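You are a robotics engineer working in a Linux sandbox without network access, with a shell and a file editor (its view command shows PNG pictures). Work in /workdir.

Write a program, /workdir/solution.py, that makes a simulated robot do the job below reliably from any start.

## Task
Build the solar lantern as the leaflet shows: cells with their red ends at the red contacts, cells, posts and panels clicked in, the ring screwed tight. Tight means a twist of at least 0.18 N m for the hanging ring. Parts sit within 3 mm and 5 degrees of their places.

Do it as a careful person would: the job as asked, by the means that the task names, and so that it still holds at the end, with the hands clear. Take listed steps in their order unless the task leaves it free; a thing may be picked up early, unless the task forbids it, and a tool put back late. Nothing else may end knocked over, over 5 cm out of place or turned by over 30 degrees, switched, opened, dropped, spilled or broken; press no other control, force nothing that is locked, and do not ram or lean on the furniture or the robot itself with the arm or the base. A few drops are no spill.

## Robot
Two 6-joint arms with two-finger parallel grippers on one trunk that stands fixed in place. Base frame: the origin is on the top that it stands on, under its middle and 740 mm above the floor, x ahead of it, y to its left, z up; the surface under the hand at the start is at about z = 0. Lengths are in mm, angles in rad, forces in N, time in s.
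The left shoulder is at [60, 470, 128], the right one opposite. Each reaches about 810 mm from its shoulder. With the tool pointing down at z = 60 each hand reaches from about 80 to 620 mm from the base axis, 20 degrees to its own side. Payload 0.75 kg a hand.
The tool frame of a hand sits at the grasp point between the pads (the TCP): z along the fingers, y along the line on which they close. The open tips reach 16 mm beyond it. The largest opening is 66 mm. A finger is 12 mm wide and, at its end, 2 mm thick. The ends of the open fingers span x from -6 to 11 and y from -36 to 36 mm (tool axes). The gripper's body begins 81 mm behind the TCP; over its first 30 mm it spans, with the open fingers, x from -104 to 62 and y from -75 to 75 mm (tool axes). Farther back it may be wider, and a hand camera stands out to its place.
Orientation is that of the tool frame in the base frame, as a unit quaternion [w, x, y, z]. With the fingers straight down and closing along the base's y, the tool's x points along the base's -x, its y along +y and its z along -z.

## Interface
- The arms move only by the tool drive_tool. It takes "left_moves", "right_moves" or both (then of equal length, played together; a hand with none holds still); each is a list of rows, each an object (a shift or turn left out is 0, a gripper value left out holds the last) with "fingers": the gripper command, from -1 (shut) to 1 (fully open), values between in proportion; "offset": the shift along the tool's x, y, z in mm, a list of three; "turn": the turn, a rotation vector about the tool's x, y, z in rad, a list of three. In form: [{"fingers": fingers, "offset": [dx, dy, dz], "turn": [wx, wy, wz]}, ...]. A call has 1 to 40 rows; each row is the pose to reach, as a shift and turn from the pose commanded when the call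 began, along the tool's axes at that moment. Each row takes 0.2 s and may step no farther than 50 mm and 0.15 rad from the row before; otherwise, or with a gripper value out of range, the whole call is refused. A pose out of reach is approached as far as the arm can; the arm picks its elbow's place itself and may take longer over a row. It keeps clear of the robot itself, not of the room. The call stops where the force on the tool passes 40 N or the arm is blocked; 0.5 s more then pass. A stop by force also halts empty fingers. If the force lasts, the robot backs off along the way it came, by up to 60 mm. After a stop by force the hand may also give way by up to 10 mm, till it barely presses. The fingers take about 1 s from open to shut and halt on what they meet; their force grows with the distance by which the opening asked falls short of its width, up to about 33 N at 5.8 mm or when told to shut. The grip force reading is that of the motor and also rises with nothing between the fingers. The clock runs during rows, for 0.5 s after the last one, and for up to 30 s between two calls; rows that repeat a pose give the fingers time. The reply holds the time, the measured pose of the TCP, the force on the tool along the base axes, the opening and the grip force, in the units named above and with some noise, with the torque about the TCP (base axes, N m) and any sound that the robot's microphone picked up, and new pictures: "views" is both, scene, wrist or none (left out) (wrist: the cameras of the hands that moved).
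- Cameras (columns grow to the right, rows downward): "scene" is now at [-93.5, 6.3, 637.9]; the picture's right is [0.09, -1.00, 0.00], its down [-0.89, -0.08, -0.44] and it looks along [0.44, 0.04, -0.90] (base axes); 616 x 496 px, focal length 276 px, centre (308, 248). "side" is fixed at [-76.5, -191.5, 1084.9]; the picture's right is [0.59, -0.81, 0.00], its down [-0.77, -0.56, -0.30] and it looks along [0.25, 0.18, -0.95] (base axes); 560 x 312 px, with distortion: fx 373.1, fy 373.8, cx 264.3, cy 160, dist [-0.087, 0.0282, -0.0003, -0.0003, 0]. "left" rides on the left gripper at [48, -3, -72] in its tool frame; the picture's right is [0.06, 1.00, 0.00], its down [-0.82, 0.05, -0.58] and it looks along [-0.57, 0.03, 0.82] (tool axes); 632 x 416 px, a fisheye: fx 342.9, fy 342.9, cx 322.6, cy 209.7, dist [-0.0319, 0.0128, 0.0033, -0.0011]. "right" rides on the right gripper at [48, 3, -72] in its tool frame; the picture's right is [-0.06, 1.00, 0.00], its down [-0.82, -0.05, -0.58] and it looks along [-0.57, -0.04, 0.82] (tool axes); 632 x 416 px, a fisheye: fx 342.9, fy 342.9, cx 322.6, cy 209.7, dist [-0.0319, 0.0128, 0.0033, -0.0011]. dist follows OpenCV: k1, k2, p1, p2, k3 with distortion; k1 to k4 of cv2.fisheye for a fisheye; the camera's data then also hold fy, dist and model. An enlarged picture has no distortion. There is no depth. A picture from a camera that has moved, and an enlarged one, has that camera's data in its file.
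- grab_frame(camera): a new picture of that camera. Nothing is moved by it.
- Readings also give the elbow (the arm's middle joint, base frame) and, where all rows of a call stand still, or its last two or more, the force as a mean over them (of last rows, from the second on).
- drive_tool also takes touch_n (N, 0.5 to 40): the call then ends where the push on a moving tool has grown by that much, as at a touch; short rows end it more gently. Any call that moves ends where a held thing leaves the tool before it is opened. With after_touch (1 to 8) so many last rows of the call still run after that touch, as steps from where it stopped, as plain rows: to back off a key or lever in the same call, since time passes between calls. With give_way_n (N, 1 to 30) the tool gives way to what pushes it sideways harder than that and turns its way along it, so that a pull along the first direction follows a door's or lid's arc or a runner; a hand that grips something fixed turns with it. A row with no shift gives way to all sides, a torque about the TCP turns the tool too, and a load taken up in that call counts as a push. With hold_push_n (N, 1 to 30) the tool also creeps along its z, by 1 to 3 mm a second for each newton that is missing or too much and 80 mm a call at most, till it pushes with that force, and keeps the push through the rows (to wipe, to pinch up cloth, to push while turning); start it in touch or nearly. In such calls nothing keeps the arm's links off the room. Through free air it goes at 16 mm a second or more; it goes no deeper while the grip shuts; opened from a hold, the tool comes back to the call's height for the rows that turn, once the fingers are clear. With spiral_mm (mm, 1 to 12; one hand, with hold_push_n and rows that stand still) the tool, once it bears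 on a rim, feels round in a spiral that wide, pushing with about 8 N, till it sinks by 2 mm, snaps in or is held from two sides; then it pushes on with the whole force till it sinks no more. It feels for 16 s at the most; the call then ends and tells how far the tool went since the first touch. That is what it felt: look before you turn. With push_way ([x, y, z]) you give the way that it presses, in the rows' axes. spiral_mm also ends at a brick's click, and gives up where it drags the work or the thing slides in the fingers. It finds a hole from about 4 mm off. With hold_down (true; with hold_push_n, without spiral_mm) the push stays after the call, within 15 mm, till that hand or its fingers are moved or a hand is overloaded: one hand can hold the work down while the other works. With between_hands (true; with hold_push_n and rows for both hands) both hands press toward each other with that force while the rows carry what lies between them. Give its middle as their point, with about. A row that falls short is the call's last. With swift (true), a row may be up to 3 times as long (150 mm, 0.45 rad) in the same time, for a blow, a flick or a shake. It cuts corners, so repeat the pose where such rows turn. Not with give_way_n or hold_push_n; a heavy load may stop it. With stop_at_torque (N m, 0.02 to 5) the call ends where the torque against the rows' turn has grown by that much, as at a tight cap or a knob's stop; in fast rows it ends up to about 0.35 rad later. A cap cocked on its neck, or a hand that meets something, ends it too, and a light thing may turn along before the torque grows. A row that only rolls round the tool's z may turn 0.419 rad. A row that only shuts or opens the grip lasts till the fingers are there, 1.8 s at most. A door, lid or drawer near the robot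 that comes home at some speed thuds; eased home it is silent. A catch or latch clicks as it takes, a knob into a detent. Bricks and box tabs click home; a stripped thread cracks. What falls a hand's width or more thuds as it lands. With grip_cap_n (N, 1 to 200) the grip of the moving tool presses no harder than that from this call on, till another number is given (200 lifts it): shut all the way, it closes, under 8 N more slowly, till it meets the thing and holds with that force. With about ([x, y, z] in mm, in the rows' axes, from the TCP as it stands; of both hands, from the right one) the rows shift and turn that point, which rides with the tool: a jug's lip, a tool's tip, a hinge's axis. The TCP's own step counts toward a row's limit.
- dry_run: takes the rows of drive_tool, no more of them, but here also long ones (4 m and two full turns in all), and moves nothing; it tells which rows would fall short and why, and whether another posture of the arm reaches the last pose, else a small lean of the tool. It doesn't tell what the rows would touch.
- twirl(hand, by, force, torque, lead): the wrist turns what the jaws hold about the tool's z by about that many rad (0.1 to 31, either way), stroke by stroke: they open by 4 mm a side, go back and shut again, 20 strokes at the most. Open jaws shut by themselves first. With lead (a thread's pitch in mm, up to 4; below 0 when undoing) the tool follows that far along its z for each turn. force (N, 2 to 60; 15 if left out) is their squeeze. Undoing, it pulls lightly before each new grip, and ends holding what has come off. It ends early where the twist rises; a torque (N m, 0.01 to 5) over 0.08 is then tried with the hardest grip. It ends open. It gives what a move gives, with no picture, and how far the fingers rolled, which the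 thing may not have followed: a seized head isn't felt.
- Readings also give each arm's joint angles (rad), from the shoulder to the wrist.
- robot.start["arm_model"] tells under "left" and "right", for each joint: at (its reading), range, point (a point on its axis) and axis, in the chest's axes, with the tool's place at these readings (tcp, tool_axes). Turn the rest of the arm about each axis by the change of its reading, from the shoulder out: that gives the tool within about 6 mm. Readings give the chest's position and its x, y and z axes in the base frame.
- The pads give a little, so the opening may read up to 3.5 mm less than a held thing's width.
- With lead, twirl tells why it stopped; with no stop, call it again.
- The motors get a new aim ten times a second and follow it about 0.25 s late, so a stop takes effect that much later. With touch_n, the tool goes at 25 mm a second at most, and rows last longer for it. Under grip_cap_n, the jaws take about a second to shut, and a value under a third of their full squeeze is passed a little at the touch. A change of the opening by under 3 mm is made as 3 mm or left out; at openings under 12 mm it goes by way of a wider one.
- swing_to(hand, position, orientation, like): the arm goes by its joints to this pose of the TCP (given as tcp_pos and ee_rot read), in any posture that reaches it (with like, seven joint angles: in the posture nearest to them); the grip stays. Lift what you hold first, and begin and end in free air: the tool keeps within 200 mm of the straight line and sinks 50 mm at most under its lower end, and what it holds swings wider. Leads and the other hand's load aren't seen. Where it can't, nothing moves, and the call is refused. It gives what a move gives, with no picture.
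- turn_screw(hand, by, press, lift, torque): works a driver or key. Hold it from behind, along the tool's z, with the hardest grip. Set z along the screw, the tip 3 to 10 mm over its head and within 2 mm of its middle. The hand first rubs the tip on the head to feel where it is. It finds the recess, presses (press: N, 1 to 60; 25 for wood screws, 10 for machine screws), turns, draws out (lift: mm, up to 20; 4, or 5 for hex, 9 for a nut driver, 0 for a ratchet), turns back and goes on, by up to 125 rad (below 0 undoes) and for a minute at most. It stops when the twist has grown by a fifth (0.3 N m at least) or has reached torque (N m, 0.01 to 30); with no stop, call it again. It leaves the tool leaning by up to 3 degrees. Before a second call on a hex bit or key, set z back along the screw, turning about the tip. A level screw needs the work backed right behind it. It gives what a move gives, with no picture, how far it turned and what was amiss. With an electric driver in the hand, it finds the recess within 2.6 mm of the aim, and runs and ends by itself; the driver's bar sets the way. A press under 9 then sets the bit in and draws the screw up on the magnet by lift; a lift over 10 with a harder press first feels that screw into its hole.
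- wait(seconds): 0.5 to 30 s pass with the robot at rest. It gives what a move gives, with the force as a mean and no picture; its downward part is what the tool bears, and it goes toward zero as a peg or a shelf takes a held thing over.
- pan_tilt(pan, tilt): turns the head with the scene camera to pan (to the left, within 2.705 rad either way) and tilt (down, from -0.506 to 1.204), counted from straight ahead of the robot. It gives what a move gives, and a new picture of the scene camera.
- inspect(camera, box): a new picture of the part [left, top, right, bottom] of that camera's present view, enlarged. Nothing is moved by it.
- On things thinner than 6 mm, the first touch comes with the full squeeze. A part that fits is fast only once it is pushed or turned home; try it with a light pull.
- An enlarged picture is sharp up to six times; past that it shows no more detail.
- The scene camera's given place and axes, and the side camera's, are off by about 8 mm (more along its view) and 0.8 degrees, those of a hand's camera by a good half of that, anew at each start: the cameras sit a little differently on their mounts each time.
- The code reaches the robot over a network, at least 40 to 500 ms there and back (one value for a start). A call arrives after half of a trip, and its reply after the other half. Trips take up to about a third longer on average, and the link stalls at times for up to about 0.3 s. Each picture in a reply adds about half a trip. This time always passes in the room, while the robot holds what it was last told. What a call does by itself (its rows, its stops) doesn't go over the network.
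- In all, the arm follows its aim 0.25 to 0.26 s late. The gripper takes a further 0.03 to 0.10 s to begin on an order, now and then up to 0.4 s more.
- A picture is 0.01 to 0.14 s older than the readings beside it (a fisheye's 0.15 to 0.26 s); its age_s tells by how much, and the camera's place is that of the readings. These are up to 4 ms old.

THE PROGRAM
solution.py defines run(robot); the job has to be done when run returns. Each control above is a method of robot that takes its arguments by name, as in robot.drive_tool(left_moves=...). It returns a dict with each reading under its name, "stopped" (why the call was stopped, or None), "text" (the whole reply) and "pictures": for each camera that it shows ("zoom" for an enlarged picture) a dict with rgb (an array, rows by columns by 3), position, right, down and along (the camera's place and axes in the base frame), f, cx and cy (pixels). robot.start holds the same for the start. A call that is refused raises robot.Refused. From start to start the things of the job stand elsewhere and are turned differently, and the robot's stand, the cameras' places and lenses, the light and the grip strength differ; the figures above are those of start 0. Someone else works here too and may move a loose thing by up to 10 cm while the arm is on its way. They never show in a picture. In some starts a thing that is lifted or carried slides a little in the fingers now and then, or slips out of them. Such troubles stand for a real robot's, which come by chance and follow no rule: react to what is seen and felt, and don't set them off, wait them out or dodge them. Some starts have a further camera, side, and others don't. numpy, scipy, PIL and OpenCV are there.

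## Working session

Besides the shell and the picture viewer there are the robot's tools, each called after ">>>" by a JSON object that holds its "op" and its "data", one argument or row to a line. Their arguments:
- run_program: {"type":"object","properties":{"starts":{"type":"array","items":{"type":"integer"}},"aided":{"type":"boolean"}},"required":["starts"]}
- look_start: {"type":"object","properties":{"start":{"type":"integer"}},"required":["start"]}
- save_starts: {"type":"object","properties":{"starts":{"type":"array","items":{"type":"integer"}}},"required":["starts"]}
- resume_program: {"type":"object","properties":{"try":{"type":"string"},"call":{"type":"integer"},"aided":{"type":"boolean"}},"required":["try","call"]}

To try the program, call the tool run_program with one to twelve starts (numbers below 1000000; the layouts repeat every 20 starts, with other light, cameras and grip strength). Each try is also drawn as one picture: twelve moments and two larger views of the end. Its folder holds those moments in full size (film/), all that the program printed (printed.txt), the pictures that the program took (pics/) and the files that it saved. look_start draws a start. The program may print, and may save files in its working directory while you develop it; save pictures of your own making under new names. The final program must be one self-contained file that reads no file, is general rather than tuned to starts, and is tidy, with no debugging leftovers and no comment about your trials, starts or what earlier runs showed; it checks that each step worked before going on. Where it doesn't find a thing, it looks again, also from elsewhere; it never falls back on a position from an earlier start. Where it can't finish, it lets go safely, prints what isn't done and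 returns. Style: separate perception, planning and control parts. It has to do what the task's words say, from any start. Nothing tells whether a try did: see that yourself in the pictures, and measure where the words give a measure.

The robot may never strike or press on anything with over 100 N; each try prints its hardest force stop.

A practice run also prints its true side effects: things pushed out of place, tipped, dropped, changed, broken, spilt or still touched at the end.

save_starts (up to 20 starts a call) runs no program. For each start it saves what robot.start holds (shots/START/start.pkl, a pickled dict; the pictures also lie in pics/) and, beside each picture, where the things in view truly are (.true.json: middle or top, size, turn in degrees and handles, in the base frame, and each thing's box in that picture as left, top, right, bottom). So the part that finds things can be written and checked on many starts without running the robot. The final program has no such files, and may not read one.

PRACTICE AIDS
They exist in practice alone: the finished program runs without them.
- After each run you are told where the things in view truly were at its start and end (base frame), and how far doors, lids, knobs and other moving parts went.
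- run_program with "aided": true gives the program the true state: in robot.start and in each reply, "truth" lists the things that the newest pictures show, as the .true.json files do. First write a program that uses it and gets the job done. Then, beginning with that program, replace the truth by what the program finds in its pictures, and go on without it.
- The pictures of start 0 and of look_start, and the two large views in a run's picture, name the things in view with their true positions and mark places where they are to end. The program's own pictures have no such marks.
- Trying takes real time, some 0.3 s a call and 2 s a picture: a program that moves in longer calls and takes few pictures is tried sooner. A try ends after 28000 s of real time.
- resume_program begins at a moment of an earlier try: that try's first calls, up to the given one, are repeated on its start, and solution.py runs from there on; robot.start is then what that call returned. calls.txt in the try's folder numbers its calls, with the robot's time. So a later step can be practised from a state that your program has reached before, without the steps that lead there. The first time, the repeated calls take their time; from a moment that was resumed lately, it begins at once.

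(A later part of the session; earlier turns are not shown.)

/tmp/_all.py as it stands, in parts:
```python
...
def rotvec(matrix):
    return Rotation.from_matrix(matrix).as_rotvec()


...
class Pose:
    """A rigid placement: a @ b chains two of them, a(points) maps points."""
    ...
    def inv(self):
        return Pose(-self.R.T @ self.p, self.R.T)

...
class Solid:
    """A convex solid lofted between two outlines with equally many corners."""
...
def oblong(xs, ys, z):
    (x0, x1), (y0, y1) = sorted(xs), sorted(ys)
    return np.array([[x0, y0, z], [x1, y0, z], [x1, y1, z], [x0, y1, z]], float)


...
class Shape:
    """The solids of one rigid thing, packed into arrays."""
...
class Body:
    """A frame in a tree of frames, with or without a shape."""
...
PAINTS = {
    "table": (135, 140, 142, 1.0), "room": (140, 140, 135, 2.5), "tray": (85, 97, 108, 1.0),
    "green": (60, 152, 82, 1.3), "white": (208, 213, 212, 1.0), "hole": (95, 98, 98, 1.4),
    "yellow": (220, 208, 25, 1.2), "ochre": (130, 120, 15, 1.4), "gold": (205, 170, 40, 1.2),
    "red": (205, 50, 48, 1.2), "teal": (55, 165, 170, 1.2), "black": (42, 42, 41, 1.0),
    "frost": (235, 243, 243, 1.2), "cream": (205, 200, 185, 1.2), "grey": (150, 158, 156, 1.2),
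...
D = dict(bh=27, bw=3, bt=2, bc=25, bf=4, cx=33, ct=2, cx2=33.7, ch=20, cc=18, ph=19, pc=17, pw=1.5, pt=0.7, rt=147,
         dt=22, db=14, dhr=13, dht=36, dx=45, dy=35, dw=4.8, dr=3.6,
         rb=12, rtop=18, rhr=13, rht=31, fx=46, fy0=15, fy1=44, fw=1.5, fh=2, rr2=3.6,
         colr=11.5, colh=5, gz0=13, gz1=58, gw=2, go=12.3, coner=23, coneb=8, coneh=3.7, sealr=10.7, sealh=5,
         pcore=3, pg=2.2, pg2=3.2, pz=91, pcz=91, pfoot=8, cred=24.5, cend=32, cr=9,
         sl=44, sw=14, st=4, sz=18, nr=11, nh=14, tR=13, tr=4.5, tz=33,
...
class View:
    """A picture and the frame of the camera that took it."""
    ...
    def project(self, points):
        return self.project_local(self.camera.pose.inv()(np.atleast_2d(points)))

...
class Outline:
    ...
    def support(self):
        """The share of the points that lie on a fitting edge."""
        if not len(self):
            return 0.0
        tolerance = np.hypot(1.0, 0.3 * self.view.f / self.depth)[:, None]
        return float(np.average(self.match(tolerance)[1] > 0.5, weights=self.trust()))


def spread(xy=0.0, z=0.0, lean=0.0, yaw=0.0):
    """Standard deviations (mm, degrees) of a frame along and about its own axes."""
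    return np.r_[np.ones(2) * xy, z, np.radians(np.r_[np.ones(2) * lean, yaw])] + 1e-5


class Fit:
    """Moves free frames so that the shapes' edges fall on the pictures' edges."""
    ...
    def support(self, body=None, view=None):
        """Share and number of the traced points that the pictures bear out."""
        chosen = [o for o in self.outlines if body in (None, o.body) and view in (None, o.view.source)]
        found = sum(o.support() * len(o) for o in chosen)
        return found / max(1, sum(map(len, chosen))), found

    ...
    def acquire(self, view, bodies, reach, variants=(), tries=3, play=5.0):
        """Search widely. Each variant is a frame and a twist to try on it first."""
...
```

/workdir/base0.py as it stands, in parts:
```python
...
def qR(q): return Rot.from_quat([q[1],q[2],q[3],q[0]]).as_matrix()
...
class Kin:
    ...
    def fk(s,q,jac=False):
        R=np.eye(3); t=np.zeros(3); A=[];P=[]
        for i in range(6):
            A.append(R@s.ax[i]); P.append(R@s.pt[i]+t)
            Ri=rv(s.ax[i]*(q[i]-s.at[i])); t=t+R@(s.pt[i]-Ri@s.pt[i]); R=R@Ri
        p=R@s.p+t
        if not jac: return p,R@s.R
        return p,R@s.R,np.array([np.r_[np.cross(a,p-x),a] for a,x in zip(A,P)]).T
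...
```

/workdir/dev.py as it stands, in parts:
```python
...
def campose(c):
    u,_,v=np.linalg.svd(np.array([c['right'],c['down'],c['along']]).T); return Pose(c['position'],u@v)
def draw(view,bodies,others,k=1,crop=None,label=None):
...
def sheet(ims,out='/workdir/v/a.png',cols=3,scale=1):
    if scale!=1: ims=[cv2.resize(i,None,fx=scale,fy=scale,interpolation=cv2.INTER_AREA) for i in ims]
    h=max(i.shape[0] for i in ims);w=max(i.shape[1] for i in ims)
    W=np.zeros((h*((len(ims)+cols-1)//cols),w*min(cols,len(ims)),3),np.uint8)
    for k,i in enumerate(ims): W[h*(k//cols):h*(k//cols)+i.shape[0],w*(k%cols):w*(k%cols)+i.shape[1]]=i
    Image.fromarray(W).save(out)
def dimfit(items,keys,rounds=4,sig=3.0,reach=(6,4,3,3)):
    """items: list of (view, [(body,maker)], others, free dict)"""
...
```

View /workdir/v/a.png

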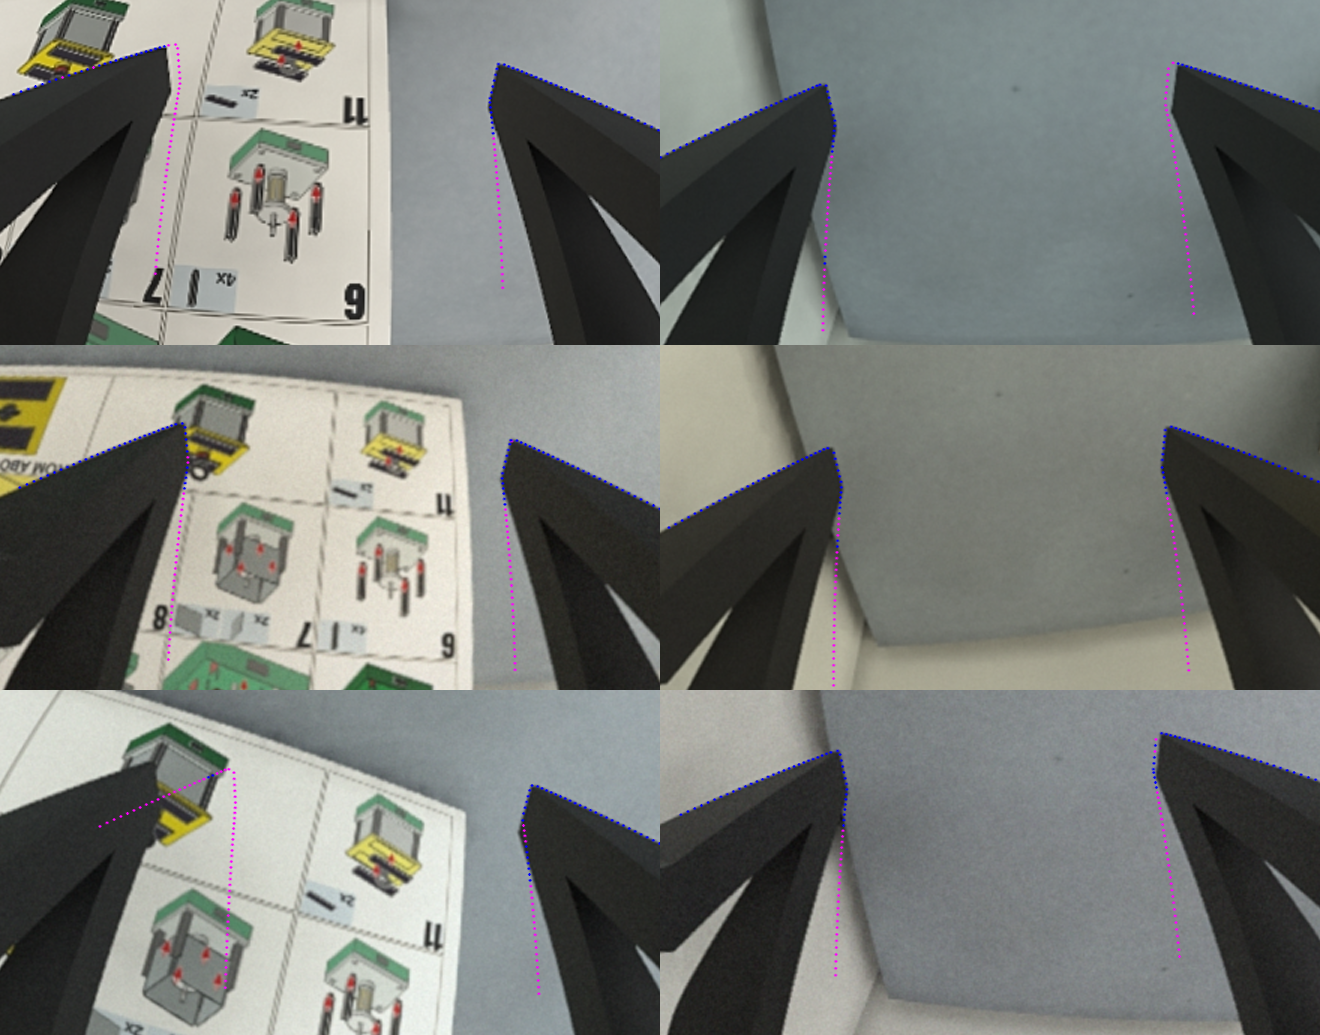

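```bash
cd /workdir; python3 - <<'E'
exec(open('/workdir/dev.py').read())
import base0
L=pickle.load(open('runs/004_start4/log.pkl','rb'))
s=pickle.load(open('shots/4/start.pkl','rb'))
K={h:base0.Kin(s,h) for h in ('left','right')}
last=None;n=0
for name,k,r,p,t in L:
    if 'left_tcp_pos' in r: last=r
    if name=='grab_frame' and k['camera'] in K:
        h=k['camera']; c=p[h]; T=Pose(last[h+'_tcp_pos'],base0.qR(last[h+'_ee_rot'])); M=T.inv()@campose(c)
        q=np.array(last[h+'_joint angles'])[base0.Kin.J]; F=Pose(*K[h].fk(q)); M2=F.inv()@campose(c)
        n+=1
        if n%2: print(h,'left_tcp_pos' in r,M.p,np.degrees(rotvec(M.R)),'| fk',M2.p,np.degrees(rotvec(M2.R)),F.p-T.p)
E
```

```text
right False [ 46.59   3.66 -71.4 ] [-26.96 -28.57  90.29] | fk [ 46.81   3.63 -71.26] [-26.9  -28.53  90.33] [-0.06  0.31  0.19]
right False [ 47.68   4.06 -71.76] [-26.92 -28.5   90.18] | fk [ 47.87   4.17 -71.34] [-26.87 -28.41  90.22] [0.31 0.16 0.49]
right False [ 46.74   3.67 -71.15] [-27.01 -28.66  90.18] | fk [ 47.09   3.45 -71.42] [-26.89 -28.59  90.2 ] [-0.26  0.51  0.12]
right False [ 46.13   2.33 -71.15] [-26.8  -28.68  90.27] | fk [ 46.58   2.39 -71.14] [-26.89 -28.64  90.24] [-0.25  0.35  0.09]
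right False [ 47.99   4.33 -71.88] [-26.86 -28.55  90.22] | fk [ 48.24   4.06 -72.07] [-26.88 -28.46  90.27] [ 0.25  0.29 -0.07]
right False [ 48.27   3.86 -71.8 ] [-26.94 -28.44  90.3 ] | fk [ 48.16   3.99 -71.86] [-26.88 -28.44  90.28] [-0.01 -0.1  -0.03]
right False [ 47.64   4.16 -71.87] [-26.94 -28.5   90.3 ] | fk [ 47.39   4.21 -72.08] [-26.98 -28.52  90.18] [-0.14 -0.32 -0.22]
right False [ 47.67   4.29 -71.67] [-26.93 -28.49  90.27] | fk [ 47.81   4.06 -71.71] [-26.96 -28.53  90.29] [-0.08  0.24 -0.1 ]
right False [ 46.74   3.93 -71.3 ] [-26.84 -28.45  90.29] | fk [ 46.89   3.86 -71.26] [-26.86 -28.48  90.29] [-0.11  0.09  0.02]
left False [ 47.5   -2.13 -70.17] [-28.02 -26.52  83.58] | fk [ 47.25  -2.01 -70.46] [-27.99 -26.45  83.64] [-0.14  0.16 -0.23]
left False [ 47.31  -1.77 -70.22] [-27.95 -26.48  83.63] | fk [ 47.33  -1.81 -70.43] [-28.05 -26.45  83.71] [-0.05  0.02 -0.23]
left False [ 47.77  -1.96 -70.48] [-27.95 -26.45  83.57] | fk [ 47.87  -2.25 -70.47] [-27.96 -26.45  83.7 ] [ 0.33 -0.09  0.03]
left False [ 48.23  -2.61 -70.36] [-27.99 -26.44  83.63] | fk [ 48.58  -2.23 -70.31] [-27.95 -26.46  83.59] [-0.46  0.2   0.06]
left False [ 47.3   -1.97 -70.28] [-28.02 -26.29  83.74] | fk [ 47.58  -1.8  -70.24] [-27.96 -26.4   83.56] [-0.08 -0.22  0.  ]
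right False [ 48.17   3.7  -71.89] [-26.82 -28.43  90.26] | fk [ 48.8    3.8  -71.69] [-26.81 -28.46  90.21] [ 0.61 -0.08  0.19]
right False [ 46.66   3.82 -71.63] [-26.93 -28.53  90.22] | fk [ 47.04   3.49 -72.18] [-26.98 -28.73  90.22] [-0.47  0.18 -0.69]
right False [ 48.47   3.6  -71.79] [-26.89 -28.43  90.2 ] | fk [ 48.35   3.44 -71.88] [-26.86 -28.49  90.26] [-0.13  0.27 -0.1 ]
right False [ 46.56   3.99 -71.76] [-26.98 -28.61  90.19] | fk [ 46.43   4.17 -71.89] [-26.98 -28.55  90.18] [ 0.25 -0.09 -0.1 ]
right False [ 47.7    4.25 -71.58] [-26.9  -28.51  90.24] | fk [ 47.69   3.93 -71.6 ] [-26.94 -28.52  90.25] [-0.25  0.18 -0.04]
```

```bash
cd /workdir; python3 - <<'E'
exec(open('/workdir/dev.py').read())
import base0
L=pickle.load(open('runs/004_start4/log.pkl','rb'))
last=None;R={'left':[],'right':[]}
for name,k,r,p,t in L:
    if 'left_tcp_pos' in r: last=r
    if name in('grab_frame','inspect') and k['camera'] in R:
        h=k['camera']; c=list(p.values())[0]; T=Pose(last[h+'_tcp_pos'],base0.qR(last[h+'_ee_rot'])); R[h].append((name,T,campose(c),last[h+'_joint angles']))
for h in R:
    A=np.vstack([np.c_[np.eye(3),T.R.T] for n,T,C,q in R[h]]); b=np.concatenate([(T.inv()@C).p for n,T,C,q in R[h]])
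    x=np.linalg.lstsq(A,b,rcond=None)[0]; print(h,x,(A@x-b).reshape(-1,3).std(0),b.reshape(-1,3).std(0))
for n,T,C,q in R['right'][:24]: print(n,(T.inv()@C).p,C.p,np.array(q))
E
```

```text
left [ 47.58  -2.85 -71.69   0.96  -0.18  -1.43] [0.11 0.19 0.12] [0.75 0.41 0.23]
right [ 47.57   2.83 -71.35  -0.93   0.9    0.25] [0.19 0.16 0.25] [0.69 0.57 0.27]
grab_frame [ 46.59   3.66 -71.4 ] [197.6 -98.4 206.3] [ 1.25  0.31  0.    1.46  0.    1.38 -0.33]
inspect [ 46.69   3.66 -71.3 ] [197.6 -98.5 206.2] [ 1.25  0.31  0.    1.46  0.    1.38 -0.33]
grab_frame [ 46.51   3.61 -71.4 ] [ 195.1 -208.2  216.5] [ 1.06 -0.19  0.    2.03  0.25  0.96 -0.62]
inspect [ 46.43   3.62 -71.59] [ 195.1 -208.2  216.7] [ 1.06 -0.19  0.    2.03  0.25  0.96 -0.62]
grab_frame [ 47.68   4.06 -71.76] [138.  -75.9 206.5] [1.31 0.32 0.   1.46 0.   1.38 0.44]
inspect [ 47.67   4.06 -71.66] [138.  -75.9 206.4] [1.31 0.32 0.   1.46 0.   1.38 0.44]
grab_frame [ 46.42   2.76 -71.74] [256.7 -77.  206.8] [ 1.2   0.38  0.    1.35 -0.    1.41 -1.07]
inspect [ 46.49   2.82 -71.64] [256.7 -77.1 206.7] [ 1.2   0.38  0.    1.35 -0.    1.41 -1.07]
grab_frame [ 46.74   3.67 -71.15] [ 195.1 -136.5  216. ] [ 1.14 -0.04  0.    1.89  0.35  0.81 -0.62]
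inspect [ 46.63   3.67 -71.32] [ 195.1 -136.5  216.2] [ 1.14 -0.04  0.    1.89  0.35  0.81 -0.62]
grab_frame [ 46.43   3.74 -71.52] [ 100.7 -295.9  197.7] [ 1.37 -0.38  0.    2.3   0.01  1.23 -0.2 ]
inspect [ 46.53   3.74 -71.52] [ 100.7 -296.   197.7] [ 1.37 -0.38  0.    2.3   0.01  1.23 -0.2 ]
grab_frame [ 46.13   2.33 -71.15] [ 211.1 -275.6  170.4] [ 0.96 -0.28  0.    2.28  0.28  1.18 -1.77]
inspect [ 46.2    2.42 -71.07] [ 211.1 -275.7  170.3] [ 0.96 -0.28  0.    2.28  0.28  1.18 -1.77]
grab_frame [ 46.48   3.66 -71.86] [ 225.3 -293.8  197.9] [ 0.92 -0.19  0.    2.13 -0.    1.21 -0.66]
inspect [ 46.58   3.66 -71.76] [ 225.3 -293.9  197.8] [ 0.92 -0.19  0.    2.13 -0.    1.21 -0.66]
grab_frame [ 47.99   4.33 -71.88] [ 108.3 -251.7  171.4] [ 1.29 -0.34  0.    2.34 -0.24  1.01  1.05]
inspect [ 48.05   4.24 -71.79] [ 108.3 -251.8  171.3] [ 1.29 -0.34  0.    2.34 -0.24  1.01  1.05]
grab_frame [ 48.     4.07 -71.51] [ 195.8 -374.   190.2] [ 0.62 -0.41  0.    2.35  0.    1.2  -0.09]
inspect [ 48.     4.07 -71.51] [ 195.8 -374.   190.2] [ 0.62 -0.41  0.    2.35  0.    1.2  -0.09]
grab_frame [ 48.27   3.86 -71.8 ] [ 134.9 -361.4  172.5] [ 0.95 -0.63  0.    2.54 -0.24  1.13  0.69]
inspect [ 48.3    3.77 -71.8 ] [ 134.9 -361.5  172.5] [ 0.95 -0.63  0.    2.54 -0.24  1.13  0.69]
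grab_frame [ 47.09   4.11 -71.8 ] [ 155.4 -389.7  166. ] [ 0.77 -0.54  0.    2.53  0.    1.15 -0.28]
inspect [ 47.14   4.2  -71.8 ] [ 155.3 -389.7  166. ] [ 0.77 -0.54  0.    2.53  0.    1.15 -0.28]
```

```bash
cd /workdir; cat > t_finger.py <<'E'
exec(open('/workdir/dev.py').read())
S=[pickle.load(open(f'shots/{i}/start.pkl','rb')) for i in range(20)]
I=dict(pickle.load(open('ds/idx.pkl','rb')))
def toolpose(s,h):
    m=s['arm_model'][h]; u,_,v=np.linalg.svd(np.array(m['tool_axes']).T); return Pose(np.array(m['tcp'])+[0,0,128],u@v)
print([(k,I[k].get('w'),list(I[k].keys())[-3:]) for k in I if 'own' in k])
D.update(f0=-3.5,f1=7.5,fs0=.33,fs1=.37,ft=1.5,fs=.42,fi=.07,fz=16,fo=0)
PAINTS['table']=(135,140,142,2.5)
def fshape(side):
    d=D
    def section(s): return oblong((d['f0']-d['fs0']*s,d['f1']+d['fs1']*s),(side*(d['fo']+d['fi']*s),side*(d['fo']+d['ft']+d['fs']*s)),d['fz']-s)
    return Shape([Solid(section(0),section(34),"black",rims=(True,False))])
items=[];nodes=[]
def add(c,w,cam,first=True):
    fs=[Body('f',fshape(s),Pose([0,s*w/2,0]),cam.parent) for s in (-1,1)]
    v=View(c,cam); free={cam:spread(3,3,.3,.3)}
    if first: f=Fit(free,fs).acquire(v,fs,40,play=3); sup=f.support()[0]
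    else: sup=1
    if sup>.5: items.append((v,[(f,(lambda s=s:fshape(s))) for f,s in zip(fs,(-1,1))],fs,free))
    return sup
def mk(i,h):
    c=S[i]['pictures'][h]; M=toolpose(S[i],h).inv()@campose(c); M.p=np.array([47.6,2.85*(1 if h=='right' else -1),-71.5])
    return Body('c',None,M,Body('t',None,Pose([0,0,300],np.diag([-1,1,-1])))),M
c4={}
for i in range(20):
    for h in ('right','left'):
        cam,M=mk(i,h)
        if add(S[i]['pictures'][h],66,cam)>.5: nodes.append((cam,M))
        if i==4: c4[h]=cam
print(len(items))
for k in I:
    if 'own' in k:
        h='right' if k in('g0_own','g1_own','g2_own','g3_own') else 'left'
        if k in ('g0_own','g4_own'): add(I[k],I[k]['w'],c4[h],False)
for k in ('baseA','baseB','deckA','deckB','roofB','panA'): add(I[k],66,c4['right'],False)
for k in ('baseE','paneA','paneB'): add(I[k],66,c4['left'],False)
for rep in range(2): dimfit(items,['f0','f1','fs0','fs1','ft','fs','fi','fo'],sig=np.array([1,1,.02,.02,.3,.02,.02,.5]),reach=(10,6,4,3))
d=np.array([np.r_[cam.local.p-M.p,np.degrees(rotvec(cam.local.R@M.R.T))] for cam,M in nodes]); print(d.mean(0),d.std(0)); print([(h,c.local.p) for h,c in c4.items()])
sheet([draw(v,fs,fs,1.5,(100,100,540,330)) for v,_,fs,_ in items[:2]+items[-11:-9]]+[draw(v,fs,fs,1)[100:440] for v,_,fs,_ in items[-8:-6]],cols=2)
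E
python3 t_finger.py
```

```text
[('g0_own', 66.0, ['rgb', 'w', 'tcp']), ('g1_own', 66.0, ['rgb', 'w', 'tcp']), ('g2_own', 0.0, ['rgb', 'w', 'tcp']), ('g3_own', 0.0, ['rgb', 'w', 'tcp']), ('g4_own', 20.1, ['rgb', 'w', 'tcp'])]
38
f0=-2.74(0.42), f1=7.22(0.41), fs0=0.34(0.01), fs1=0.20(0.00), ft=1.36(0.11), fs=0.42(0.01), fi=0.09(0.01), fo=-0.52(0.11)
f0=-2.72(0.42), f1=7.23(0.41), fs0=0.35(0.01), fs1=0.20(0.00), ft=1.37(0.10), fs=0.42(0.01), fi=0.09(0.01), fo=-0.55(0.11)
[-1.54 -0.42 -0.19 -0.    0.22  0.05] [3.65 2.21 3.94 0.33 0.36 0.32]
[('right', array([ 42.78,   5.9 , -72.53])), ('left', array([ 47.31,  -5.85, -71.24]))]
```

View /workdir/v/a.png

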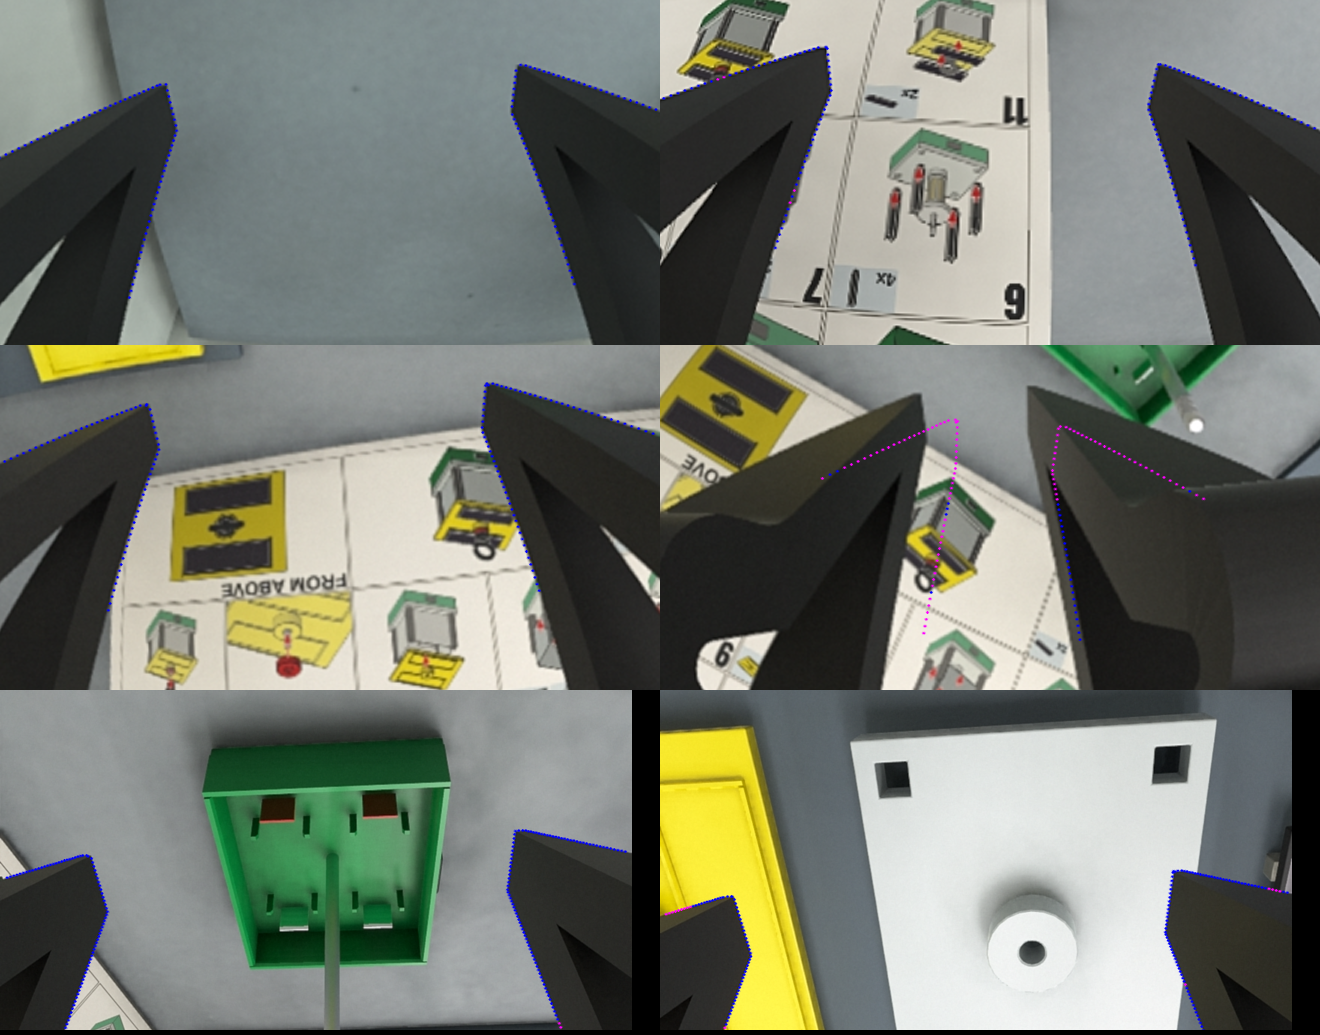

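```bash
cd /workdir; sed -i "s/h='right' if k in('g0_own','g1_own','g2_own','g3_own') else 'left'/h='right'/; s/if k in ('g0_own','g4_own')/if k in ('g0_own','g4_own','g2_own')/; s/f0=-3.5,f1=7.5,fs0=.33,fs1=.37,ft=1.5,fs=.42,fi=.07,fz=16,fo=0/f0=-2.7,f1=7.2,fs0=.35,fs1=.25,ft=1.3,fs=.43,fi=.09,fz=16,fo=-.3/; s/\[1,1,.02,.02,.3,.02,.02,.5\]/[3,3,.1,.1,.5,.05,.05,.5]/; s/range(2): dimfit/range(3): dimfit/" t_finger.py; python3 t_finger.py
```

```text
[('g0_own', 66.0, ['rgb', 'w', 'tcp']), ('g1_own', 66.0, ['rgb', 'w', 'tcp']), ('g2_own', 0.0, ['rgb', 'w', 'tcp']), ('g3_own', 0.0, ['rgb', 'w', 'tcp']), ('g4_own', 20.1, ['rgb', 'w', 'tcp'])]
40
f0=-2.84(0.48), f1=7.24(0.48), fs0=0.28(0.01), fs1=0.22(0.00), ft=1.29(0.11), fs=0.39(0.01), fi=0.07(0.00), fo=-0.21(0.07)
f0=-2.95(0.48), f1=7.14(0.48), fs0=0.28(0.01), fs1=0.23(0.00), ft=1.31(0.11), fs=0.38(0.01), fi=0.06(0.00), fo=-0.14(0.07)
f0=-3.09(0.48), f1=7.03(0.48), fs0=0.29(0.01), fs1=0.23(0.00), ft=1.29(0.11), fs=0.38(0.01), fi=0.07(0.00), fo=-0.05(0.08)
[-0.16 -0.49 -0.45  0.01 -0.64  0.03] [3.8  1.95 4.38 0.32 0.42 0.28]
[('right', array([ 44.52,   5.43, -73.3 ])), ('left', array([ 48.98,  -5.36, -71.98]))]
```

View /workdir/v/a.png

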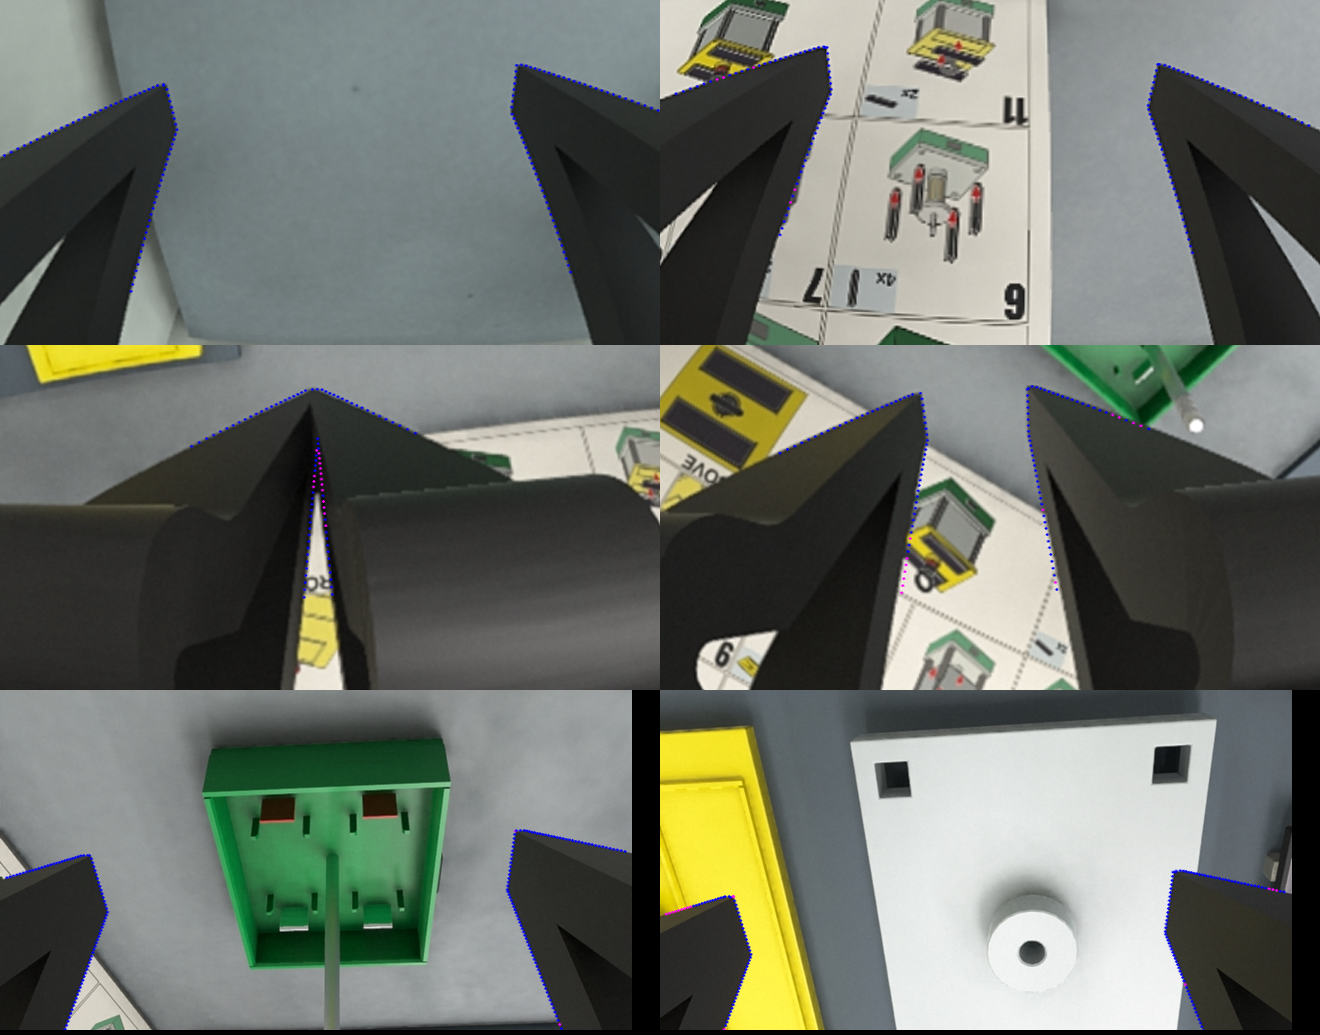

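```bash
cd /workdir; python3 - <<'E'
exec(open('/workdir/dev.py').read())
ims=[]
for i in range(20):
    s=pickle.load(open(f'shots/{i}/start.pkl','rb')); c=s['pictures']['scene']
    v=View(c,Body('c',None,campose(c)))
    k=.4
    Y,X=np.meshgrid(np.arange(-250,-1000,-1/k),np.arange(700,-250,-1/k))
    im=cv2.remap(v.rgb,v.project(np.c_[X.ravel(),Y.ravel(),0*X.ravel()]).reshape(*X.shape,2).astype(np.float32),None,cv2.INTER_LINEAR)
    for y in (-500,-600,-700,-800): im[::3,int((-250-y)*k)]=(255,0,0)
    cv2.putText(im,str(i),(4,16),0,.6,(255,0,255),2); ims.append(im)
sheet(ims,cols=5,scale=.85)
E
```

```text
(no output)
```

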